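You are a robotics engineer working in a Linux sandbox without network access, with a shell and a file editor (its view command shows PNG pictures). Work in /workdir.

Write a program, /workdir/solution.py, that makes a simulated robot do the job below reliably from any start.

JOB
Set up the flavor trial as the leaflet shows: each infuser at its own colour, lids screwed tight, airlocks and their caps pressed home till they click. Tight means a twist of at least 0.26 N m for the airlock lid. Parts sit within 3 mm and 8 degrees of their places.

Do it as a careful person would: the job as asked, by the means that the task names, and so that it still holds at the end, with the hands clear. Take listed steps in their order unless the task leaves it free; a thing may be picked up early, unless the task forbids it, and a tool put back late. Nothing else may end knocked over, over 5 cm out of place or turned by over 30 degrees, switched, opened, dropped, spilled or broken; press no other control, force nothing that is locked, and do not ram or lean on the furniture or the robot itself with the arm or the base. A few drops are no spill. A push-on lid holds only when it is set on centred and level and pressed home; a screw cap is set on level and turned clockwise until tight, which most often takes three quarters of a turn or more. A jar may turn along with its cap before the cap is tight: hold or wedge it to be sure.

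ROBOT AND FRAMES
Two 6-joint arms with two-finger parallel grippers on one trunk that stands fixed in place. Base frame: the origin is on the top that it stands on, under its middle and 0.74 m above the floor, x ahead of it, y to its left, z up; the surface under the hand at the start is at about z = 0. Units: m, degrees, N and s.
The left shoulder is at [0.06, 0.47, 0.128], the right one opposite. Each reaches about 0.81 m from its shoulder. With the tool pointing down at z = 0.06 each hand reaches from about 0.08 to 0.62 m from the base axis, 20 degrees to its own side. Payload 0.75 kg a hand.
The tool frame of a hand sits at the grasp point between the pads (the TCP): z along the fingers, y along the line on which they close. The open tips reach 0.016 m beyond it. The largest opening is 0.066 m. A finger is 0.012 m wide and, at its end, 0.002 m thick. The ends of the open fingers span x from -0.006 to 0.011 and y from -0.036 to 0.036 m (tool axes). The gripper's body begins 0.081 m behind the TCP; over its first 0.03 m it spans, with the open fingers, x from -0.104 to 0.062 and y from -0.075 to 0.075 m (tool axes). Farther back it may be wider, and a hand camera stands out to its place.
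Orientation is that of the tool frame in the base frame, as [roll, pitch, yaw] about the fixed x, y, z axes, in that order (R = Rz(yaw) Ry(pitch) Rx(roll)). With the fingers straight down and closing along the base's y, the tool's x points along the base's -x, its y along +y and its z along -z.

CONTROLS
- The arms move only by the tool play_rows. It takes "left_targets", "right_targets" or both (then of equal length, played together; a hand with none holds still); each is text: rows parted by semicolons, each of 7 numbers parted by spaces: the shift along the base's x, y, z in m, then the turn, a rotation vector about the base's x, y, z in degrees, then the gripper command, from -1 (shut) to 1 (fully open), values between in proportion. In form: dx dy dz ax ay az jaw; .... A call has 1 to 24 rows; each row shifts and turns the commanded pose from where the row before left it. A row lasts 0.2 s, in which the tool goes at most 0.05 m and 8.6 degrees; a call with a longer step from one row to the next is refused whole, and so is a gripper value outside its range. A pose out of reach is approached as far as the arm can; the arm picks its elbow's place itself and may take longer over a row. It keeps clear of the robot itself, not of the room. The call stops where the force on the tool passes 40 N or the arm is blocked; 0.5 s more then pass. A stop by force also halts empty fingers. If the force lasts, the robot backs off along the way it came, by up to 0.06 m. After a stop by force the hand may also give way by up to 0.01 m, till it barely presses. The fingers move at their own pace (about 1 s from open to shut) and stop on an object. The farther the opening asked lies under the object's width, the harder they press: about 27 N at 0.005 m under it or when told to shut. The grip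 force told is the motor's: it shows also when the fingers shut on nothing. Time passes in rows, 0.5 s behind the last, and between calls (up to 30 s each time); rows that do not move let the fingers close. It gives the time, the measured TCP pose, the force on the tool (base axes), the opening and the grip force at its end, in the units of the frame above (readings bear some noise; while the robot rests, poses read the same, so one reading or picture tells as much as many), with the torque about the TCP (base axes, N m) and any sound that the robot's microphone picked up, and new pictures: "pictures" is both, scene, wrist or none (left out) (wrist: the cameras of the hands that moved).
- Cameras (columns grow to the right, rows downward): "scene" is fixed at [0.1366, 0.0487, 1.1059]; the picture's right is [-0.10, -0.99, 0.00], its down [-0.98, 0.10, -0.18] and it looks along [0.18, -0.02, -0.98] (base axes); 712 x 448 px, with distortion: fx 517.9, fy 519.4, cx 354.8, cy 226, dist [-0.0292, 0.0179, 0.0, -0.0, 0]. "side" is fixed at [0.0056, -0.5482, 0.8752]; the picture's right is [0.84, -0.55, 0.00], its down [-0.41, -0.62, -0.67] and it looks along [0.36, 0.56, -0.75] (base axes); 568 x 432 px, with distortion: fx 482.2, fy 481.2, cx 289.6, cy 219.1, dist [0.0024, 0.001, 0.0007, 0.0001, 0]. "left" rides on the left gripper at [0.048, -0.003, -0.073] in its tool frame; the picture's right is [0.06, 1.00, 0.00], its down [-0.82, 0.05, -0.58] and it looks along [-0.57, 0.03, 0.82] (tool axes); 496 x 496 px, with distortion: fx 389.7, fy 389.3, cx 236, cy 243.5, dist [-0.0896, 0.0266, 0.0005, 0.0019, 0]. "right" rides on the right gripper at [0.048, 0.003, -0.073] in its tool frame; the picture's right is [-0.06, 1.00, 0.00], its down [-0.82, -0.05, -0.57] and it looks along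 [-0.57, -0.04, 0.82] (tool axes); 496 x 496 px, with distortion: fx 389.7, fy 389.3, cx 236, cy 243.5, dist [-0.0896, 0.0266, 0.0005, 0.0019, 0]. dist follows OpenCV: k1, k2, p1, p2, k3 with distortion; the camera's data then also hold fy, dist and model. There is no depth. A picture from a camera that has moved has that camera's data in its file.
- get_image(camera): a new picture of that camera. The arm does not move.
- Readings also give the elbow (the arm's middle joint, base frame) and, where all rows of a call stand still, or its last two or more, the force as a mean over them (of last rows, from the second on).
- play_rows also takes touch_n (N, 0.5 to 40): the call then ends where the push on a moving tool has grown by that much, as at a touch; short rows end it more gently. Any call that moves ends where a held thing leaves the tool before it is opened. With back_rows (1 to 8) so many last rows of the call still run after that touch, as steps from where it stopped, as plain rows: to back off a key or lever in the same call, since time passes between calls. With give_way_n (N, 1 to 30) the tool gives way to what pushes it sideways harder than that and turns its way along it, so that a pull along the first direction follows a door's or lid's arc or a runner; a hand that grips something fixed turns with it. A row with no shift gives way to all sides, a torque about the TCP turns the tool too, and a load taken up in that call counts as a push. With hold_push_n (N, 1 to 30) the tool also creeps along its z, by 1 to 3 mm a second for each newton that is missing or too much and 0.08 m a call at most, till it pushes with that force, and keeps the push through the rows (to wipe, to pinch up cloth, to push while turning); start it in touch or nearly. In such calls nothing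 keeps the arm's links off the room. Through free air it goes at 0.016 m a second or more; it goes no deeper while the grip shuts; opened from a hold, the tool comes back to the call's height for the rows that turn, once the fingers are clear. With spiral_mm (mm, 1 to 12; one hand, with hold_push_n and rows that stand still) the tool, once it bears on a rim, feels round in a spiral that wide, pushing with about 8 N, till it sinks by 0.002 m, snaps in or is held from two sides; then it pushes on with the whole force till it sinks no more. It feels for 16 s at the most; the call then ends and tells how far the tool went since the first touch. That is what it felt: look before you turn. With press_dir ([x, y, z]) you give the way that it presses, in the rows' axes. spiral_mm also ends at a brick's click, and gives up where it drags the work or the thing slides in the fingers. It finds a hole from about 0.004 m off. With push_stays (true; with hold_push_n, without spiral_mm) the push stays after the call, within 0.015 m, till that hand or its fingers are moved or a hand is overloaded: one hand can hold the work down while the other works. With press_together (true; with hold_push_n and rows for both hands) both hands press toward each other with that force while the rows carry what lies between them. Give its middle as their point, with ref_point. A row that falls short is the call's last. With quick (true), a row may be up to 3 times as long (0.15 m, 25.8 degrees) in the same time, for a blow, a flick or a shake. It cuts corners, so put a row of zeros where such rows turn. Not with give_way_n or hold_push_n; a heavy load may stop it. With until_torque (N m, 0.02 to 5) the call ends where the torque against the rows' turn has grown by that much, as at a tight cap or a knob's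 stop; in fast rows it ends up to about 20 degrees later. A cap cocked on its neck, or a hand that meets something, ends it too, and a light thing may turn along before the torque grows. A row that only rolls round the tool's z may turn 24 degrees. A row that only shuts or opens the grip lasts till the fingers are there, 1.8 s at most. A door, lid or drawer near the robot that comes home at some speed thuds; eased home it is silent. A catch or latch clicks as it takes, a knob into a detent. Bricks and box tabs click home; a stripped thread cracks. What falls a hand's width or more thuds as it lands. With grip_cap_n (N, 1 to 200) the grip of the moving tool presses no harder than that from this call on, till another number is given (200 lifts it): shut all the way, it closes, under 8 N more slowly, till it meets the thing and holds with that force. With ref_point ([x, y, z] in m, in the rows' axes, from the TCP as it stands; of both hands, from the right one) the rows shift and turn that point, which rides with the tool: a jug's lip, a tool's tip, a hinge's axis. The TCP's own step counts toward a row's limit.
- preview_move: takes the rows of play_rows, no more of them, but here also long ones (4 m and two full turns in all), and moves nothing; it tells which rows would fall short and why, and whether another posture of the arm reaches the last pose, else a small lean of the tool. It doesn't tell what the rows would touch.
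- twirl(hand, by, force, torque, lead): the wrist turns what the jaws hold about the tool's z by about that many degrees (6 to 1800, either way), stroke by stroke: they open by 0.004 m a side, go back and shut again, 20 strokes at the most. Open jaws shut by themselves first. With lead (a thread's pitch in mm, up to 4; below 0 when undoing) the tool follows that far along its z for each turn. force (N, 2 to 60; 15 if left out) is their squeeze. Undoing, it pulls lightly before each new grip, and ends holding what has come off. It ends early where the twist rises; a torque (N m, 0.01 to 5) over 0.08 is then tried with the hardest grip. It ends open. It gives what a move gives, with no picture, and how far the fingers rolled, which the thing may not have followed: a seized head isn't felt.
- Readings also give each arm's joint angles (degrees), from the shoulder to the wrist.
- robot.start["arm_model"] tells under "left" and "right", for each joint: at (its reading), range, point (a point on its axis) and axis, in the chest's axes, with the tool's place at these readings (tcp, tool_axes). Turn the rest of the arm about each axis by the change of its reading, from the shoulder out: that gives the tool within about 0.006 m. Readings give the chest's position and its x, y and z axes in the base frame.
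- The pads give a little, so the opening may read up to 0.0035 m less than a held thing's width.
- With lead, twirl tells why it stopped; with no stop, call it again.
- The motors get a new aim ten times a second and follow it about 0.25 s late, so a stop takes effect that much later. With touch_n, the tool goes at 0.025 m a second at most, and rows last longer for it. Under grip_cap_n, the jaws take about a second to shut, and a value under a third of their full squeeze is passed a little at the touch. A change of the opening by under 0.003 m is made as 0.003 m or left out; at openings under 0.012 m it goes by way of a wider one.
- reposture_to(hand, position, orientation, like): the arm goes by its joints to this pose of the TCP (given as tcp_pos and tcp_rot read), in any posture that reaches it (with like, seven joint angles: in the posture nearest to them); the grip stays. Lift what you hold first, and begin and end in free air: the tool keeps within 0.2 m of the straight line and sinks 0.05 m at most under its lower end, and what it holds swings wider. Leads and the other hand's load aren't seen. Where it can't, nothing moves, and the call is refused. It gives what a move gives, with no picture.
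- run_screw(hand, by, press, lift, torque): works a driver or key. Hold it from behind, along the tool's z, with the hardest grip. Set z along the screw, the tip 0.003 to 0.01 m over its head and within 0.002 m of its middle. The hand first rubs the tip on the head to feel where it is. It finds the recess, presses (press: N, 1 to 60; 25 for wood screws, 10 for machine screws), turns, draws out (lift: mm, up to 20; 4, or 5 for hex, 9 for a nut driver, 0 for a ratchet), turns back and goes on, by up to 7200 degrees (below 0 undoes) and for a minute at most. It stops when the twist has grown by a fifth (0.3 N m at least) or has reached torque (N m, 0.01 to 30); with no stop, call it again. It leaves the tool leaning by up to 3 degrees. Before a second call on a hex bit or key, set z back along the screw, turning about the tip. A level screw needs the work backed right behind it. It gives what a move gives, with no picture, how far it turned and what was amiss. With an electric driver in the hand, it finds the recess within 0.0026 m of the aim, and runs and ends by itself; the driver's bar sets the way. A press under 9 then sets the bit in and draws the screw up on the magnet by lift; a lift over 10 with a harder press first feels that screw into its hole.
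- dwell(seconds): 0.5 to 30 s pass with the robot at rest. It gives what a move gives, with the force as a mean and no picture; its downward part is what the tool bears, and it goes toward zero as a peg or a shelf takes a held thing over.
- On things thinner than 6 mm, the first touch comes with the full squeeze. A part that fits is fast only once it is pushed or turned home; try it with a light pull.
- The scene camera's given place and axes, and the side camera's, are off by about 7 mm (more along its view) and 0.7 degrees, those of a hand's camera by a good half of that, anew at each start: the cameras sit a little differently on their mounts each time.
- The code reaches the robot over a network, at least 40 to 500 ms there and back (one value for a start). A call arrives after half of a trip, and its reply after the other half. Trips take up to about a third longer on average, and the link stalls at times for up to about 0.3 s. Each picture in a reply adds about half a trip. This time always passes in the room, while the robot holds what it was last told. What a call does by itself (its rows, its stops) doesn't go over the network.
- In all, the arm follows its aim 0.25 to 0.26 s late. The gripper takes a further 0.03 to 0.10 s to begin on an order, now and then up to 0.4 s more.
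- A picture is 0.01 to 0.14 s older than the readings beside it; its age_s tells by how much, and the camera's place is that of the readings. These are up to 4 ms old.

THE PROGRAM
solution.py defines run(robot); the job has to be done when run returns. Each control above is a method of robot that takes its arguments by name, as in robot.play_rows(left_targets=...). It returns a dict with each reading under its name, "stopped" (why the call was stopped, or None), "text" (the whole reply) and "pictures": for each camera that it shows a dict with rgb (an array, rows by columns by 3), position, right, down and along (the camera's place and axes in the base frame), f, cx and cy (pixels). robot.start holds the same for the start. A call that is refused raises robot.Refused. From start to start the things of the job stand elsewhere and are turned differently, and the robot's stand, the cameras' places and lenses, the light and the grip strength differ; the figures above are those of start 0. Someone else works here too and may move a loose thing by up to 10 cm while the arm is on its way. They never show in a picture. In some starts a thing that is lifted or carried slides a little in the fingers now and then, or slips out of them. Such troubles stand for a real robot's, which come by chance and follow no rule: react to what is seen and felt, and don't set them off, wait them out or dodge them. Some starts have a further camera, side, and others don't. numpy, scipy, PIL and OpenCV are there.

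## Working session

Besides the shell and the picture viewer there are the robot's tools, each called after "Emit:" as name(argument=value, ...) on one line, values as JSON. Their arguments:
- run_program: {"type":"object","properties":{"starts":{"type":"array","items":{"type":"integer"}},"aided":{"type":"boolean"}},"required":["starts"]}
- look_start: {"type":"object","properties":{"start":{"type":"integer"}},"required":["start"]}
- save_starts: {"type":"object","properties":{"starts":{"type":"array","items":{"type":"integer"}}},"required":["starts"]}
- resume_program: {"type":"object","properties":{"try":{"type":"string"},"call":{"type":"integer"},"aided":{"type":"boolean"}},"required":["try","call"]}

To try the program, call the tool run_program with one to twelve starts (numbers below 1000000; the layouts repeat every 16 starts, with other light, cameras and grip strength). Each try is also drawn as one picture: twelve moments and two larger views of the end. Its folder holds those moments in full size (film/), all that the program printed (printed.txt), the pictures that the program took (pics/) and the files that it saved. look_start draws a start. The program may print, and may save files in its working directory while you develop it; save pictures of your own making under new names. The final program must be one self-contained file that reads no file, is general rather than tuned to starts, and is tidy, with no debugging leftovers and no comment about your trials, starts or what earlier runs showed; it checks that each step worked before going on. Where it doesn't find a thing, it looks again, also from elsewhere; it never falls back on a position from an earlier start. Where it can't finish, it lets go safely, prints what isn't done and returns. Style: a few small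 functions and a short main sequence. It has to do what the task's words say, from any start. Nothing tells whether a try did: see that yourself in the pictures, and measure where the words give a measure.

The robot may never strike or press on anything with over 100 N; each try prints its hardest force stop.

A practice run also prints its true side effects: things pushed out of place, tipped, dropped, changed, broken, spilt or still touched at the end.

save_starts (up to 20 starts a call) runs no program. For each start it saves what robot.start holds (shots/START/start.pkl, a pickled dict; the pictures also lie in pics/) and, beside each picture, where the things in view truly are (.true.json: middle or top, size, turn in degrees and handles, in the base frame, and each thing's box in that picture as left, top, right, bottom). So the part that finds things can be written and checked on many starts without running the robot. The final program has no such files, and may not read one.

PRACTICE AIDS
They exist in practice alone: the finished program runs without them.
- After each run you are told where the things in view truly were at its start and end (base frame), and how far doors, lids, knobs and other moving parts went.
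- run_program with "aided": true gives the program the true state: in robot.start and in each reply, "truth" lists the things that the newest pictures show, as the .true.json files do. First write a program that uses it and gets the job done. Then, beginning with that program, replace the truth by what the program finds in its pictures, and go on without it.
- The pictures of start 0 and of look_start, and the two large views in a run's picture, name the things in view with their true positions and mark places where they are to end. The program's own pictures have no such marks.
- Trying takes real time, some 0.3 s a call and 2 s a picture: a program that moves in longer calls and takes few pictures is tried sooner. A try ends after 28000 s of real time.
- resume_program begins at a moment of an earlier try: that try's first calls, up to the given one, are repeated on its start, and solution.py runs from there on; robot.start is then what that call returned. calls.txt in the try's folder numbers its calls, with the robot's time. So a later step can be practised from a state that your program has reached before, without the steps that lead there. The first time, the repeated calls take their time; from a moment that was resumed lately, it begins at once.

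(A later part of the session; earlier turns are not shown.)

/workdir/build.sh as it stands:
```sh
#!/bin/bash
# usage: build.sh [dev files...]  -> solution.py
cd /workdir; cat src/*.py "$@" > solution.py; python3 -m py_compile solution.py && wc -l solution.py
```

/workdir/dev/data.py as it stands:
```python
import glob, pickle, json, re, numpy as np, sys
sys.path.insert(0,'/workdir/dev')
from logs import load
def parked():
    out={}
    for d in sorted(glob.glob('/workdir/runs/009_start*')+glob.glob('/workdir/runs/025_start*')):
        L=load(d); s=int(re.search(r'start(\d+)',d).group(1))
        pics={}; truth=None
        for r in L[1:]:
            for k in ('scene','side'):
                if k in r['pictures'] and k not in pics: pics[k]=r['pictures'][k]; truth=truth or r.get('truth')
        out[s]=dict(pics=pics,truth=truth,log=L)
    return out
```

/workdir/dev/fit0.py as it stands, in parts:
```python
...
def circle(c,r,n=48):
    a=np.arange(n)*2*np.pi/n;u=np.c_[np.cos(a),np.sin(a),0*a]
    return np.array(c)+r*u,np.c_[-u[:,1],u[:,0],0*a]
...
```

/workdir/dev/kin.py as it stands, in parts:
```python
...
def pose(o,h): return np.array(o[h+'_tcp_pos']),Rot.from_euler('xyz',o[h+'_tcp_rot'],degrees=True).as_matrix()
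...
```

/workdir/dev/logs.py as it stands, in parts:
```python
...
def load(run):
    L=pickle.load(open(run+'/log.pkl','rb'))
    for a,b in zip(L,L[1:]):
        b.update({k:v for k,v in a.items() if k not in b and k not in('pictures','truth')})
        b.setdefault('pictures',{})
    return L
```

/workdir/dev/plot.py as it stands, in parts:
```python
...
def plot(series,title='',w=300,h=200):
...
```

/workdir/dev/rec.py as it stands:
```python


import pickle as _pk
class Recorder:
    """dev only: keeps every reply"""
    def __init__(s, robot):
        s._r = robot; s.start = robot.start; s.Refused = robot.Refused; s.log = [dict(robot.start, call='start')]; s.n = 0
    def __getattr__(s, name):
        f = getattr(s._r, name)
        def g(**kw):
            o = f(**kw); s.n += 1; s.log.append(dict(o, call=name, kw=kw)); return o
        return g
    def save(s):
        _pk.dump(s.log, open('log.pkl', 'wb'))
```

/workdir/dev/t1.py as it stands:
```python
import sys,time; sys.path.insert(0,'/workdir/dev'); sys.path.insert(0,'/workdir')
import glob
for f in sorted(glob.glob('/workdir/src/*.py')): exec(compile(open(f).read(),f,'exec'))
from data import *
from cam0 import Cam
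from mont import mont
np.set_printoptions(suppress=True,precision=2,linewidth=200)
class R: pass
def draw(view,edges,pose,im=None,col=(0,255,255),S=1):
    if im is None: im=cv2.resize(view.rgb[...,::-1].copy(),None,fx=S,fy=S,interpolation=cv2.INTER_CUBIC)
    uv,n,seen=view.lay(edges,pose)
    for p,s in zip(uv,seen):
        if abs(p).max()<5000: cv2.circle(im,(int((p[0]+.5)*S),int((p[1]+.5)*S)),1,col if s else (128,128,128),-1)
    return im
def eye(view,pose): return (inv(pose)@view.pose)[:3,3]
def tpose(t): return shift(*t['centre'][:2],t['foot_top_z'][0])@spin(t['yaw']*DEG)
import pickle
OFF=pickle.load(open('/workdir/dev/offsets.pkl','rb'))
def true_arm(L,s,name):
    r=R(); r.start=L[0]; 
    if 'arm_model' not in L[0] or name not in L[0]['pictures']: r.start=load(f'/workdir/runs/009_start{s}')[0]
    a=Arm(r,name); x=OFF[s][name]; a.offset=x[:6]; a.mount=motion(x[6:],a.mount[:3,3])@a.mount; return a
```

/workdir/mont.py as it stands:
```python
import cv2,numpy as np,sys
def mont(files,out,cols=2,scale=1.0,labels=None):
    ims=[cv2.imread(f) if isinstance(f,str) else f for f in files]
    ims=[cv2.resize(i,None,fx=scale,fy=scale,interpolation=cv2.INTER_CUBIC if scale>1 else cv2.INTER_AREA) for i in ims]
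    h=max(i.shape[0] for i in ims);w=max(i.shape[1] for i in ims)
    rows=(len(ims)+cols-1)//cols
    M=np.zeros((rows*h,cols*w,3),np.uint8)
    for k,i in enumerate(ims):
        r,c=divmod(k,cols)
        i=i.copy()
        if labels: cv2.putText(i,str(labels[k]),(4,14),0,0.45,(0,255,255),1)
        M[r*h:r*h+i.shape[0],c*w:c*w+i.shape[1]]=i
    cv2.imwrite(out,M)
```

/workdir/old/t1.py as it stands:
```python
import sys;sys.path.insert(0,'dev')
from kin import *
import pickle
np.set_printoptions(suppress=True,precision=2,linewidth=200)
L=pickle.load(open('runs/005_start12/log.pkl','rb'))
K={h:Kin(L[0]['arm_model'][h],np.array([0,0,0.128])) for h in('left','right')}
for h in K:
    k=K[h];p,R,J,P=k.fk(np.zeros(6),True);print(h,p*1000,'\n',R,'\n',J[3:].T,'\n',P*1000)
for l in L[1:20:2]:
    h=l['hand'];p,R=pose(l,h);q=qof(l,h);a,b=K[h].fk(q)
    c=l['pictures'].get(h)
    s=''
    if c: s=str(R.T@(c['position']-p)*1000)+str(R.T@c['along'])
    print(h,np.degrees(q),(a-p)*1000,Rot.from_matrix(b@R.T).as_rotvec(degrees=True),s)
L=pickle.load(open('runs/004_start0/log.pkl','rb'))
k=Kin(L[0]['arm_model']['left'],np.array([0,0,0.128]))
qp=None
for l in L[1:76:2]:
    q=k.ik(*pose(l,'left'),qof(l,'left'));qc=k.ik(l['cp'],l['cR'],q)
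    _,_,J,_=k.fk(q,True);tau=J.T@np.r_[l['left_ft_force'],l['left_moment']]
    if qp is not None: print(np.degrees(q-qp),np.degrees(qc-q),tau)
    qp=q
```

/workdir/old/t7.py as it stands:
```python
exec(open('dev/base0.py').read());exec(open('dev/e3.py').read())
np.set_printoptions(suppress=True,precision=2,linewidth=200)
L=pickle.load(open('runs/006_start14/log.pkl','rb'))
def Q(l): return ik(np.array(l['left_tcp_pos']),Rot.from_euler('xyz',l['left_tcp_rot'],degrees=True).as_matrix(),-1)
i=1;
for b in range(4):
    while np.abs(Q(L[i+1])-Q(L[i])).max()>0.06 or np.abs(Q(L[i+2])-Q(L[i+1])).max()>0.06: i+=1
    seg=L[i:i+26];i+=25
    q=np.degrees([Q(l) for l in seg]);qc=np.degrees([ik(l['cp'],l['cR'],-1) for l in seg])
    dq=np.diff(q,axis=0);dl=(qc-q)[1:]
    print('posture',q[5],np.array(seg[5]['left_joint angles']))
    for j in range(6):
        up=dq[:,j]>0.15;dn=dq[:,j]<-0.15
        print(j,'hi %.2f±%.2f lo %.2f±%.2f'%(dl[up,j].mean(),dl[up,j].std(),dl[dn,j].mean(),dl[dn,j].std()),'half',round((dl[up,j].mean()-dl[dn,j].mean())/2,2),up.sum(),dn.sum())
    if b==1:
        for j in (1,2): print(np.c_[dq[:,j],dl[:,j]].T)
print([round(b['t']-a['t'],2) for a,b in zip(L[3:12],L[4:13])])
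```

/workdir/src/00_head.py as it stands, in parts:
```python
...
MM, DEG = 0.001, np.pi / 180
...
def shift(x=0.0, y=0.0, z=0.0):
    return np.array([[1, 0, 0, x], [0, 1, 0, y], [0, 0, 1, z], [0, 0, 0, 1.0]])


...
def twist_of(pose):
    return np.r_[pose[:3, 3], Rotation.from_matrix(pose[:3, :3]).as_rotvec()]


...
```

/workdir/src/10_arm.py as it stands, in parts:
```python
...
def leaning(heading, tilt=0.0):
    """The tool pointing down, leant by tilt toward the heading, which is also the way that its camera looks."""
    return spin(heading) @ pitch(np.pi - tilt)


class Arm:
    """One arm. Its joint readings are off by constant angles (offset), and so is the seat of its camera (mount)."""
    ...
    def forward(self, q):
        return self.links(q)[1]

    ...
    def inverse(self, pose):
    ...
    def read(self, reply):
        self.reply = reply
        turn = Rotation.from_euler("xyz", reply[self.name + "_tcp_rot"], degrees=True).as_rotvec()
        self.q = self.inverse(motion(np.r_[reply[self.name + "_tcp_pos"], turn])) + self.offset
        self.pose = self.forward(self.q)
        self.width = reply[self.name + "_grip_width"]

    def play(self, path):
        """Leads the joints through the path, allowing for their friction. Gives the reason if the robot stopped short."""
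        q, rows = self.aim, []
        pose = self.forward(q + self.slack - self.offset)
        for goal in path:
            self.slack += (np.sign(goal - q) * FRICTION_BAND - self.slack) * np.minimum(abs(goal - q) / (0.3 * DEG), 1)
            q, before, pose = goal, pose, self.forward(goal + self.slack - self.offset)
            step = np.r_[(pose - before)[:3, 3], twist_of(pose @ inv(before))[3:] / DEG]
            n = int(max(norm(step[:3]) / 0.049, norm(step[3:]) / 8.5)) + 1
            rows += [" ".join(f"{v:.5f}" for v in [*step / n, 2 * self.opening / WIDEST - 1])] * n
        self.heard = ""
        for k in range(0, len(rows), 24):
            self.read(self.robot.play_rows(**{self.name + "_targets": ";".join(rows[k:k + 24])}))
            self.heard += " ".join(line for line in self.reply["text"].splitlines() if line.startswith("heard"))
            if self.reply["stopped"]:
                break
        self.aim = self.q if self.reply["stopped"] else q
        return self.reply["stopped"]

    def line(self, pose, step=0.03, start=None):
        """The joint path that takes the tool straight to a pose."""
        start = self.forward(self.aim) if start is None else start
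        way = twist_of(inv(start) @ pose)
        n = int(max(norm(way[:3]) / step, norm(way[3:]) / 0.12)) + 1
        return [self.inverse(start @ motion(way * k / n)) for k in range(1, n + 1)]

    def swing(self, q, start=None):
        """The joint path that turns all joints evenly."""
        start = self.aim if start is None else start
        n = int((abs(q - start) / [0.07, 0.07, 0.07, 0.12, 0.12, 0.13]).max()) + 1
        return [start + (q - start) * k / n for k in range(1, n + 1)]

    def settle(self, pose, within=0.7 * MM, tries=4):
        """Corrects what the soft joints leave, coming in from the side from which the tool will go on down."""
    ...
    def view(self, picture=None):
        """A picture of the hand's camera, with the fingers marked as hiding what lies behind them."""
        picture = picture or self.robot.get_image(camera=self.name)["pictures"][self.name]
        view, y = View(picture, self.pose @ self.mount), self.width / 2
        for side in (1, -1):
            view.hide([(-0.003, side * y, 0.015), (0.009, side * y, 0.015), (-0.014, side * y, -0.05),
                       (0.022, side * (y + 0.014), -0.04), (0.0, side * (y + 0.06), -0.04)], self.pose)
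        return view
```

View /workdir/start0/pics/000_scene.png

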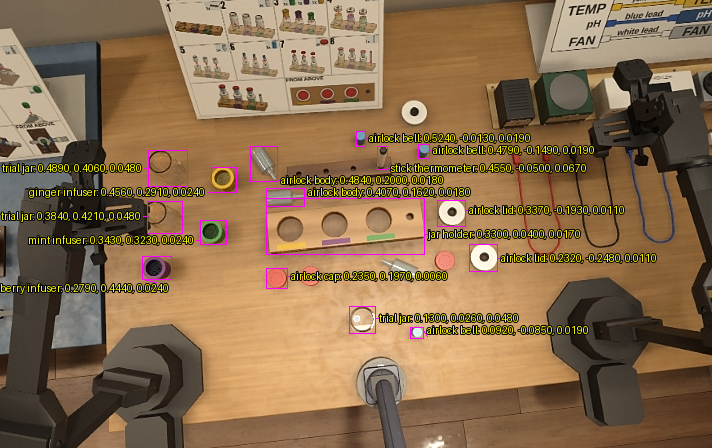

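```bash
cd /workdir; ls runs | tr '\n' ' '; cat dev/logs.py dev/t7.py; python3 - <<'E'
import sys; sys.path.insert(0,'dev')
from data import *
D=parked()
for t in D[16]['truth']: print(t)
L=load('runs/009_start16'); print(L[1]['text']); print(L[1].keys())
E
```

```text
002_start1 003_start0 004_start0 005_start12 006_start14 007_start14 008_start12 009_start16 009_start17 009_start18 009_start19 009_start20 009_start21 009_start23 009_start24 010_start16 011_start16 012_start17 013_start16 014_start16 015_start16 016_start16 017_start16 018_start16 019_start16 020_start16 021_start16 022_start16 023_start16 024_start16 025_start22 025_start25 025_start26 025_start27 025_start28 025_start29 025_start30 025_start31 026_start16 import pickle
def load(run):
    L=pickle.load(open(run+'/log.pkl','rb'))
    for a,b in zip(L,L[1:]):
        b.update({k:v for k,v in a.items() if k not in b and k not in('pictures','truth')})
        b.setdefault('pictures',{})
    return L
exec(open('/workdir/dev/t1.py').read())
SH={'jar':([(.0255,.006,.08)],[(.0215,.095),(.0248,.095)],True),
'infuser':([(.0185,0,.044),(.0239,.044,.047)],[(.0185,0),(.0239,.047),(.0239,.044),(.0172,.047)],False),
'lid':([(.0284,0,.017),(.010,.017,.022)],[(.0284,0),(.0284,.017),(.010,.017),(.010,.022)],False),
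'body':([(.018,.023,.078),(.004,0,.015)],[(.018,.078),(.018,.023)],True),
'bell':([(.0105,0,.037)],[(.0105,0),(.0105,.037)],False),
'cap':([(.021,0,.012)],[(.021,0),(.021,.012)],False),
'thermometer':([(.006,.02,.118),(.007,.118,.128)],[(.007,.118),(.007,.128)],False)}
def lying(xy,yaw): return shift(*xy,.018)@spin(yaw)@pitch(np.pi/2)@shift(z=-.039)
def pose_of(t):
    k=t['name'].split()[-1]
    return lying(t['centre'][:2],(t['yaw']-90)*DEG) if k=='body' else tpose(t)
if __name__=='__main__':
  ims={k:[] for k in SH}
  for s in (16,17,18,19,20,21,23,24):
    L=load(f'runs/009_start{s}')
    for name in('left','right'):
        a=true_arm(L,s,name)
        for rep in [x for x in L[1:] if name in x['pictures']]:
            a.read(rep); v=a.view(rep['pictures'][name])
            for t in L[0]['truth']:
                k=t['name'].split()[-1]
                if k not in SH or t['tilt']>100: continue
                P=pose_of(t); ef=lambda e:turned_edges(*SH[k][:2],e,SH[k][2]); E=ef(eye(v,P)); uv,n,seen=v.lay(E,P)
                if seen.mean()>.98: ims[k].append((norm(eye(v,P)-[0,0,.03]),v,P,ef))
  out=[]
  for k in SH:
    for d,v,P,ef in sorted(ims[k],key=lambda x:x[0])[:4]:
        f=fit(v,ef,P,spread(3,3,1,.5,.5,.5) if k!='body' else spread(1,3,3,3,.5,.1)); E=ef(eye(v,f.pose)); uv=v.lay(E,f.pose)[0]
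        c=(uv.min(0)+uv.max(0))/2; h=(uv.max(0)-uv.min(0)).max()*.6; S=280/(2*h)
        M=np.array([[S,0,140-S*c[0]],[0,S,140-S*c[1]]]); im=cv2.warpAffine(v.rgb[...,::-1],M,(280,280),flags=cv2.INTER_CUBIC)
        for p in uv@M[:,:2].T+M[:,2]: cv2.circle(im,(round(p[0]),round(p[1])),1,(0,255,0) if k!='infuser' else (0,0,255),-1)
        im=im[::-1,::-1].copy(); cv2.putText(im,'%.2f'%f.match,(3,15),0,.5,(255,0,0)); out.append(im)
  M=np.hstack([np.vstack(out[i:i+4]) for i in range(0,28,4)]); cv2.imwrite('v/a.png',M)
{'name': 'jar holder', 'centre': [0.33, 0.04, 0.017], 'size': [0.33, 0.084, 0.034], 'yaw': -90.0, 'tilt': 0, 'foot_top_z': [0.0, 0.034]}
{'name': 'trial jar', 'centre': [0.13, 0.026, 0.048], 'size': [0.053, 0.053, 0.095], 'yaw': -160.0, 'tilt': 0, 'foot_top_z': [0.0, 0.095]}
{'name': 'ginger infuser', 'centre': [0.456, 0.291, 0.024], 'size': [0.048, 0.046, 0.047], 'yaw': 6.0, 'tilt': 0, 'foot_top_z': [0.0, 0.047]}
{'name': 'airlock bell', 'centre': [0.479, -0.149, 0.019], 'size': [0.021, 0.021, 0.037], 'yaw': 88.0, 'tilt': 0, 'foot_top_z': [0.0, 0.037]}
{'name': 'trial jar', 'centre': [0.384, 0.421, 0.048], 'size': [0.053, 0.053, 0.095], 'yaw': -169.0, 'tilt': 0, 'foot_top_z': [0.0, 0.095]}
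{'name': 'berry infuser', 'centre': [0.279, 0.444, 0.024], 'size': [0.048, 0.046, 0.047], 'yaw': 23.0, 'tilt': 0, 'foot_top_z': [0.0, 0.047]}
{'name': 'airlock bell', 'centre': [0.524, -0.013, 0.019], 'size': [0.021, 0.021, 0.037], 'yaw': 76.0, 'tilt': 0, 'foot_top_z': [0.0, 0.037]}
{'name': 'trial jar', 'centre': [0.489, 0.406, 0.048], 'size': [0.053, 0.053, 0.095], 'yaw': -41.0, 'tilt': 0, 'foot_top_z': [0.0, 0.095]}
{'name': 'mint infuser', 'centre': [0.343, 0.323, 0.024], 'size': [0.048, 0.046, 0.047], 'yaw': -74.0, 'tilt': 0, 'foot_top_z': [0.0, 0.047]}
{'name': 'airlock bell', 'centre': [0.092, -0.085, 0.019], 'size': [0.021, 0.021, 0.037], 'yaw': 157.0, 'tilt': 0, 'foot_top_z': [0.0, 0.037]}
{'name': 'stick thermometer', 'centre': [0.455, -0.05, 0.067], 'size': [0.014, 0.014, 0.128], 'yaw': -90.0, 'tilt': 0, 'foot_top_z': [0.003, 0.131]}
{'name': 'airlock lid', 'centre': [0.232, -0.248, 0.011], 'size': [0.057, 0.057, 0.022], 'yaw': 132.0, 'tilt': 0, 'foot_top_z': [0.0, 0.022]}
{'name': 'airlock body', 'centre': [0.407, 0.162, 0.018], 'size': [0.036, 0.036, 0.078], 'yaw': -157.0, 'tilt': 90, 'foot_top_z': [0.0, 0.036]}
{'name': 'airlock cap', 'centre': [0.235, 0.197, 0.006], 'size': [0.042, 0.042, 0.012], 'yaw': 169.0, 'tilt': 0, 'foot_top_z': [0.0, 0.012]}
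{'name': 'airlock lid', 'centre': [0.337, -0.193, 0.011], 'size': [0.057, 0.057, 0.022], 'yaw': -29.0, 'tilt': 0, 'foot_top_z': [0.0, 0.022]}
{'name': 'airlock body', 'centre': [0.484, 0.2, 0.018], 'size': [0.036, 0.036, 0.078], 'yaw': 142.0, 'tilt': 90, 'foot_top_z': [0.0, 0.036]}
t: 1.2
left_tcp_pos: [0.1974, 0.3727, 0.3027]
left_tcp_rot: [179.7, -0.3, -179.8]
left_ft_force: [1.9, -4.0, 4.7]
left_moment: [0.13, 0.07, 0.12]
left_grip_width: 0.0661
left_gripper_force: 0.0
left_joint angles: [35.4, -33.5, 0.0, 105.7, 0.0, 108.2, 35.5]
left_elbow: [-0.0341, 0.5369, 0.411]
right_tcp_pos: [0.3947, -0.47, 0.202]
right_tcp_rot: [179.9, -1.1, 179.7]
right_ft_force: [1.0, 1.1, 1.0]
right_moment: [0.03, 0.07, -0.05]
right_grip_width: 0.0661
right_gripper_force: 0.0
right_joint angles: [0.0, -3.7, 0.0, 99.4, 0.1, 85.5, 0.2]
right_elbow: [0.1, -0.4699, 0.431]
left joints allow a turn about the tool's z of: [210.0, -140.0]
chest position: [0.0002, 0.0001, 0.128]
chest axes: [[1.0, 0.0, 0.0], [0.0, 1.0, 0.0], [0.0, 0.0, 1.0]]
dict_keys(['stopped', 'text', 't', 'left_tcp_pos', 'left_tcp_rot', 'left_ft_force', 'left_moment', 'left_grip_width', 'left_gripper_force', 'left_joint angles', 'left_elbow', 'right_tcp_pos', 'right_tcp_rot', 'right_ft_force', 'right_moment', 'right_grip_width', 'right_gripper_force', 'right_joint angles', 'right_elbow', "left joints allow a turn about the tool's z of", 'chest position', 'chest axes', 'truth', 'pictures', 'call', 'kw', 'arm_model'])
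```

```bash
cd /workdir; python3 dev/t5.py scene
```

```text
16 hol 0.52|0.37 e6  rac 0.61|0.35  lid 0.94|0.40 e4  cap 0.96|0.53 e5  gin 0.61|0.11 e4  ber 0.78|0.17 e10  min 0.84|0.05 e8  bod 0.80|0.65 e6  bel 0.78|0.52 e5  jar 0.75|0.29 e4 t5.3
17 hol 0.63|0.43 e9  rac 0.53|0.33  lid 0.98|0.46 e11  cap 0.89|0.30 e9  gin 0.90|0.09 e8  ber 0.87|0.05 e7  min 0.95|0.00 e6  bod 0.83|0.60 e9  bel 0.91|0.39 e11  jar 0.69|0.30 e10 t5.1
18 hol 0.53|0.37 e6  rac 0.70|0.38  lid 0.95|0.54 e5  cap 0.97|0.34 e5  gin 0.67|0.09 e1  ber 0.76|0.05 e6  min 0.81|0.08 e6  bod 0.84|0.63 e2  bel 0.80|0.50 e4  jar 0.59|0.18 e4 t5.1
19 hol 0.67|0.44 e15  rac 0.70|0.37  lid 0.96|0.46 e15  cap 0.97|0.36 e14  gin 0.71|0.09 e16  ber 0.79|0.10 e12  min 0.88|0.00 e11  bod 0.82|0.63 e14  bel 0.78|0.41 e15  jar 0.71|0.28 e16 t5.1
20 hol 0.62|0.39 e10  rac 0.58|0.32  lid 0.97|0.57 e13  cap 0.97|0.31 e7  gin 0.70|0.13 e6  ber 0.83|0.04 e6  min 0.84|0.00 e4  bod 0.89|0.60 e8  bel 0.89|0.40 e14  jar 0.74|0.21 e11 t5.0
21 hol 0.49|0.31 e8  rac 0.58|0.33  lid 0.92|0.56 e2  cap 0.95|0.35 e1  gin 0.61|0.13 e5  ber 0.88|0.04 e3  min 0.79|0.03 e5  bod 0.78|0.67 e5  bel 0.69|0.61 e16  jar 0.75|0.32 e5 t4.9
22 hol 0.58|0.37 e10  rac 0.60|0.39  lid 0.91|0.46 e17  cap 0.77|0.34 e9  gin 0.77|0.12 e9  ber 0.92|0.07 e4  min 0.90|0.00 e8  bod 0.79|0.66 e16  bel 0.80|0.25 e23  jar 0.70|0.28 e10 t5.2
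23 hol 0.56|0.38 e13  rac 0.62|0.36  lid 0.97|0.50 e14  cap 0.94|0.38 e11  gin 0.64|0.11 e11  ber 0.79|0.06 e13  min 0.86|0.00 e13  bod 0.64|0.58 e324  bel 0.94|0.63 e15  jar 0.69|0.14 e12 t5.2
24 hol 0.61|0.41 e4  rac 0.64|0.37  lid 0.97|0.51 e6  cap 0.97|0.34 e6  gin 0.66|0.13 e9  ber 0.82|0.05 e11  min 0.84|0.07 e11  bod 0.71|0.65 e5  bel 0.70|0.41 e9  jar 0.71|0.17 e6 t5.0
25 hol 0.53|0.37 e8  rac 0.63|0.31  lid 0.85|0.52 e8  cap 0.97|0.42 e14  gin 0.66|0.12 e18  ber 0.72|0.21 e23  min 0.77|0.10 e19  bod 0.86|0.63 e17  bel 0.81|0.43 e10  jar 0.62|0.20 e13 t5.2
26 hol 0.59|0.37 e14  rac 0.64|0.34  lid 0.95|0.49 e13  cap 0.95|0.33 e17  gin 0.67|0.10 e22  ber 0.76|0.08 e23  min 0.78|0.14 e27  bod 0.78|0.66 e16  bel 0.87|0.42 e14  jar 0.75|0.30 e17 t5.2
27 hol 0.52|0.34 e11  rac 0.72|0.36  lid 0.97|0.54 e9  cap 0.78|0.36 e6  gin 0.75|0.18 e11  ber 0.92|0.06 e5  min 0.99|0.00 e6  bod 0.75|0.62 e12  bel 0.85|0.26 e7  jar 0.63|0.30 e11 t4.8
28 hol 0.53|0.36 e8  rac 0.65|0.37  lid 0.85|0.55 e9  cap 0.98|0.36 e7  gin 0.73|0.11 e11  ber 0.74|0.09 e12  min 0.75|0.10 e14  bod 0.89|0.66 e11  bel 0.96|0.42 e11  jar 0.20|0.19 e7 t4.9
29 hol 0.52|0.35 e3  rac 0.58|0.32  lid 0.94|0.46 e6  cap 0.95|0.36 e4  gin 0.92|0.09 e10  ber 0.93|0.12 e4  min 0.99|0.00 e5  bod 0.77|0.57 e7  bel 0.86|0.43 e10  jar 0.55|0.27 e9 t4.8
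30 hol 0.61|0.37 e16  rac 0.66|0.36  lid 0.94|0.41 e15  cap 0.94|0.47 e18  gin 0.68|0.09 e18  ber 0.73|0.18 e23  min 0.70|0.31 e25  bod 0.80|0.69 e17  bel 0.88|0.34 e14  jar 0.39|0.21 e20 t4.6
31 hol 0.65|0.41 e13  rac 0.75|0.39  lid 0.97|0.54 e12  cap 0.97|0.34 e11  gin 0.78|0.11 e17  ber 0.95|0.05 e12  min 0.97|0.00 e13  bod 0.88|0.61 e15  bel 0.98|0.27 e12  jar 0.64|0.31 e22 t4.8
```

View /workdir/v/a.png

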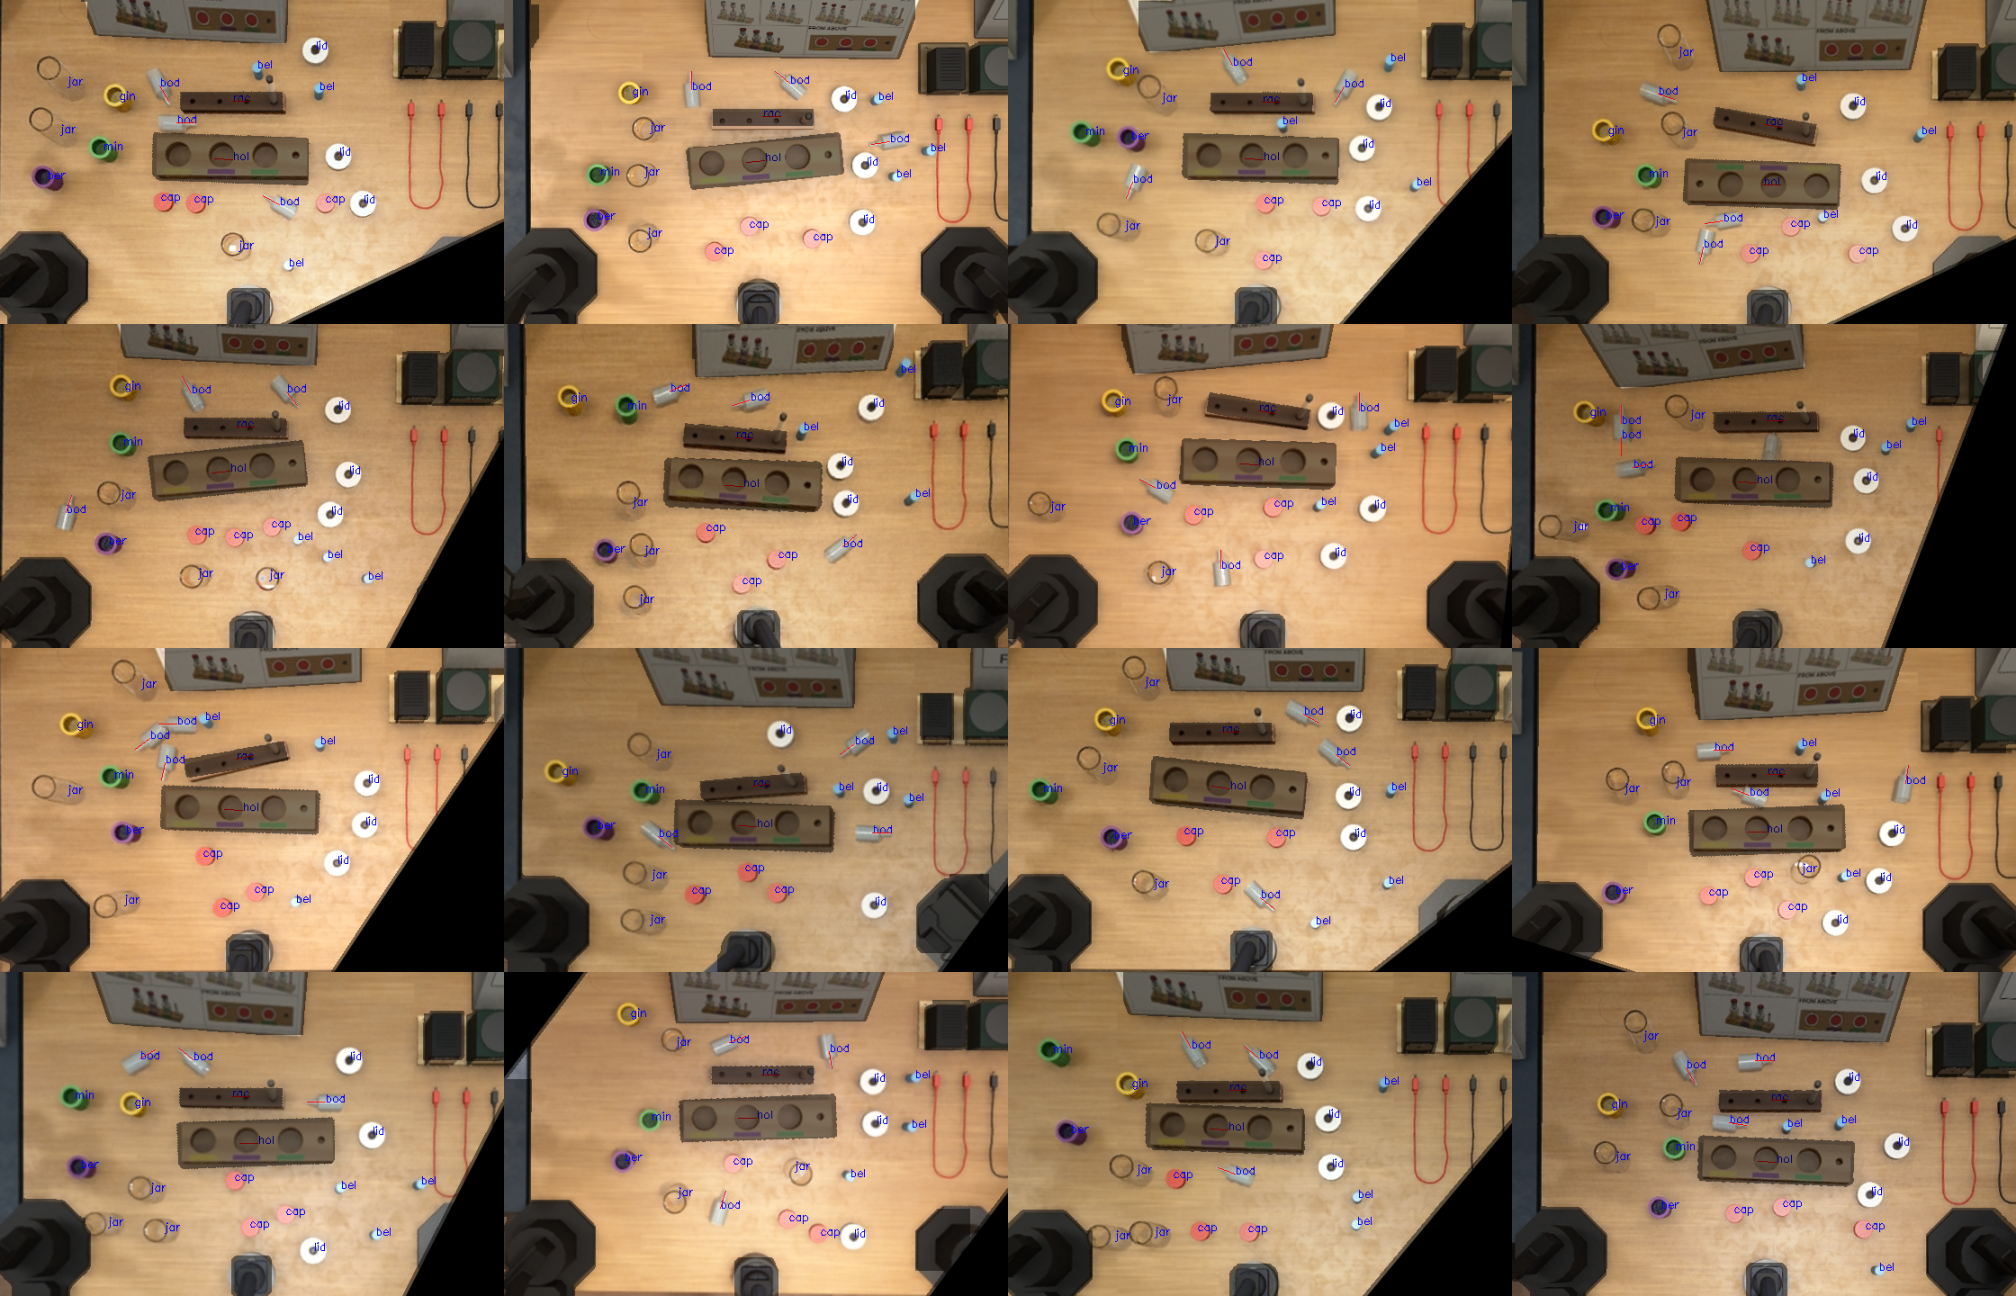

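```bash
cd /workdir; cat > dev/t11.py <<'E'
exec(open('/workdir/dev/t1.py').read())
import matplotlib; matplotlib.use('Agg'); import matplotlib.pyplot as plt
fig,ax=plt.subplots(2,3,figsize=(15,9)); ALL=[]
for run in sorted(glob.glob('runs/01[0-7]_*')+glob.glob('runs/009_*')):
    try: L=load(run)
    except Exception as e: continue
    if L[0].get('t',0)>0.5: continue
    r=R(); r.start=L[0]
    for name in('left','right'):
        a=Arm(r,name); cmd=a.pose.copy()
        for rep in L[1:]:
            kw=rep['kw']
            if rep['call'] not in('play_rows','get_image','dwell'): break
            if rep['call']!='play_rows' or not kw.get(name+'_targets'): continue
            if rep['stopped'] or len(set(kw)-{'left_targets','right_targets','pictures'}): break
            for row in kw[name+'_targets'].split(';'):
                v=np.array(row.split(),float); cmd[:3,3]+=v[:3]; cmd[:3,:3]=Rotation.from_rotvec(v[3:6]*DEG).as_matrix()@cmd[:3,:3]
            a.read(rep); J=np.array([np.r_[(a.forward(a.q+e)-a.pose)[:3,3],twist_of(a.forward(a.q+e)@inv(a.pose))[3:]] for e in 1e-5*np.eye(6)])/1e-5
            tau=J@np.r_[rep[name+'_ft_force'],rep[name+'_moment']]; ALL.append(np.r_[a.inverse(cmd)-a.q,tau])
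A=np.array(ALL); print(len(A))
for j in range(6):
    ax.flat[j].plot(A[:,j]/DEG,A[:,6+j],'.',ms=3); m=abs(A[:,j])<8*DEG; k=np.polyfit(A[m,j],A[m,6+j],1); ax.flat[j].set_title('q%d K=%.1f b=%.2f'%(j+1,*k))
plt.savefig('v/a.png',dpi=70)
E
python3 dev/t11.py
```

```text
Traceback (most recent call last):
  File "/workdir/dev/t11.py", line 2, in <module>
    import matplotlib; matplotlib.use('Agg'); import matplotlib.pyplot as plt
    ^^^^^^^^^^^^^^^^^
ModuleNotFoundError: No module named 'matplotlib'
```

View /workdir/v/a.png

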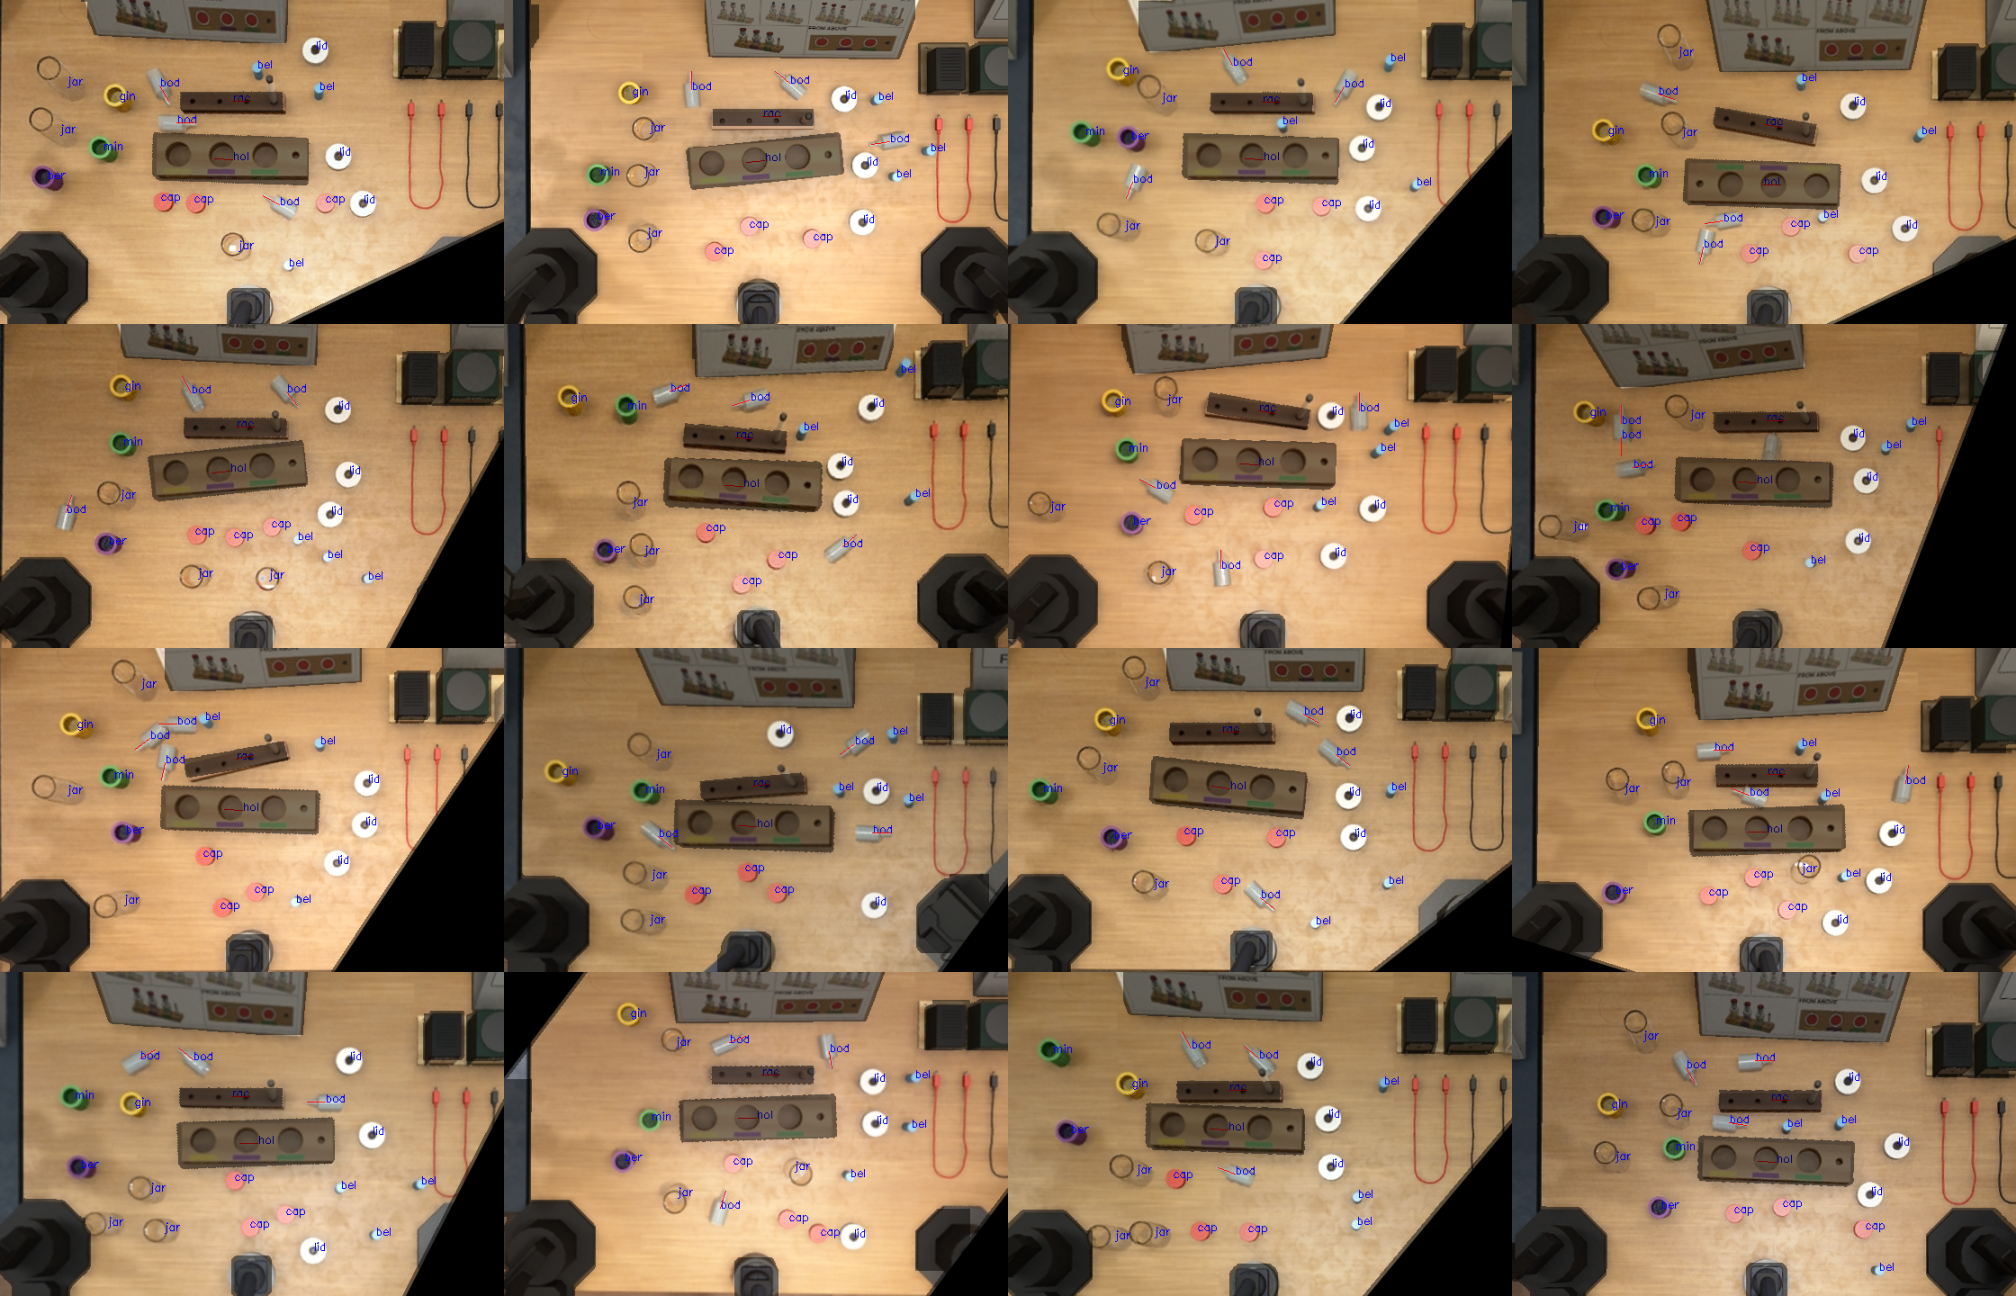

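```bash
cd /workdir; python3 - <<'E'
s=open('dev/t11.py').read()
s=s.replace("import matplotlib; matplotlib.use('Agg'); import matplotlib.pyplot as plt\n","").replace("fig,ax=plt.subplots(2,3,figsize=(15,9)); ","")
s=s[:s.index("for j in range(6):\n    ax")]+'''ims=[]
for j in range(6):
    m=abs(A[:,j])<8*DEG; x,y=A[m,j]/DEG,A[m,6+j]; k=np.polyfit(A[m,j],y,1); im=np.full((300,380,3),255,np.uint8); X,Y=abs(x).max(),abs(y).max()
    cv2.line(im,(190,0),(190,300),(200,200,200)); cv2.line(im,(0,150),(380,150),(200,200,200))
    for u,v in zip(x,y): cv2.circle(im,(int(190+185*u/X),int(150-145*v/Y)),1,(200,0,0),-1)
    cv2.putText(im,'q%d K=%.1f b=%.2f X%.1f Y%.1f'%(j+1,*k,X,Y),(5,15),0,.5,(0,0,0)); ims.append(im)
cv2.imwrite('v/a.png',np.vstack([np.hstack(ims[:3]),np.hstack(ims[3:])]))
'''
open('dev/t11.py','w').write(s)
E
python3 dev/t11.py
```

```text
858
```

View /workdir/v/a.png

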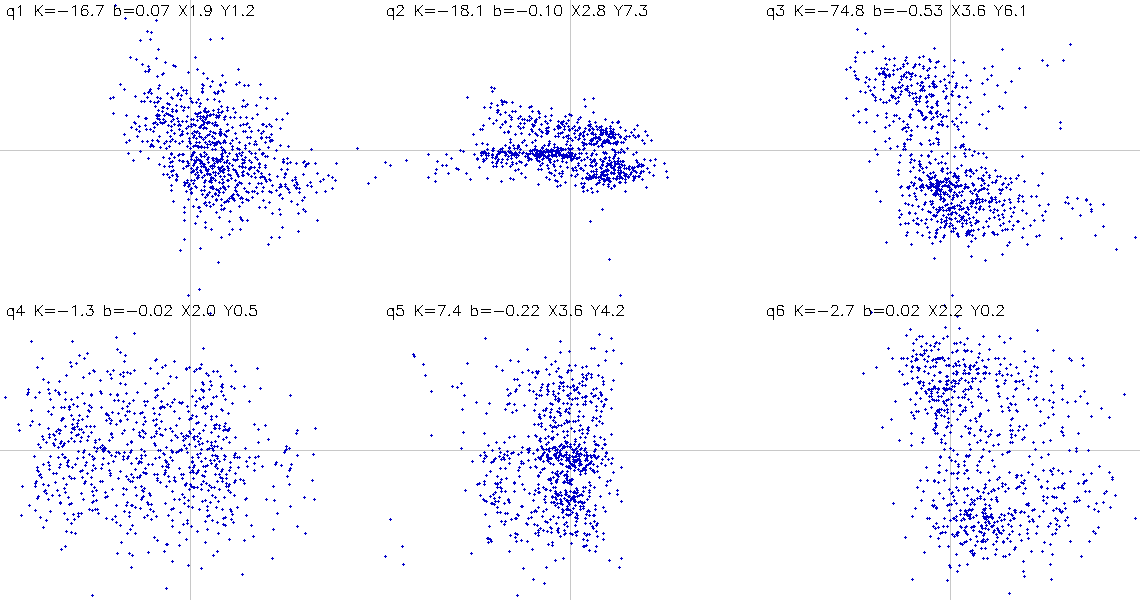

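```bash
cd /workdir; cat > dev/e16.py <<'E'
import pickle
def run(robot):
    robot = Recorder(robot); off=pickle.load(open('/workdir/dev/offsets.pkl','rb'))[16]; out=[]
    a = Arm(robot,'left'); a.offset=off[a.name][:6]; a.read(robot.start); a.aim=a.q; a.opening=0
    for xy,h,t in (((.19,.13),-70,0),((.16,-.10),-80,35)):
        P=shift(*xy,.22)@leaning(h*DEG,t*DEG); a.play(a.swing(a.inverse(P)))
        P=shift(*xy,.03)@leaning(h*DEG,t*DEG); a.play(a.line(P)); a.settle(P)
        a.play(a.line(shift(z=-.02)@P)); q0=a.aim
        J=np.array([(a.forward(a.q+e)-a.pose)[:3,3] for e in 1e-5*np.eye(6)])/1e-5
        for K in ((200,200,200,60,60,60),(200,300,150,30,30,30),(200,150,300,100,100,60)):
            for F in (0,8,16,24,16,8):
                a.play([q0+J@[0,0,-F]/K]*3); r=a.reply
                out.append((a.aim+a.slack,a.q,J,r['left_ft_force'],r['left_moment']))
                print(F,((a.aim+a.slack-a.q)/DEG).round(2),r['left_ft_force'],r['left_moment'],((a.pose-P)[:3,3]*1000).round(1),r['stopped'])
        a.play(a.line(shift(z=.19)@P))
    pickle.dump(out,open('out.pkl','wb')); robot.save()
E
./build.sh dev/rec.py dev/e16.py
```

```text
485 solution.py
```

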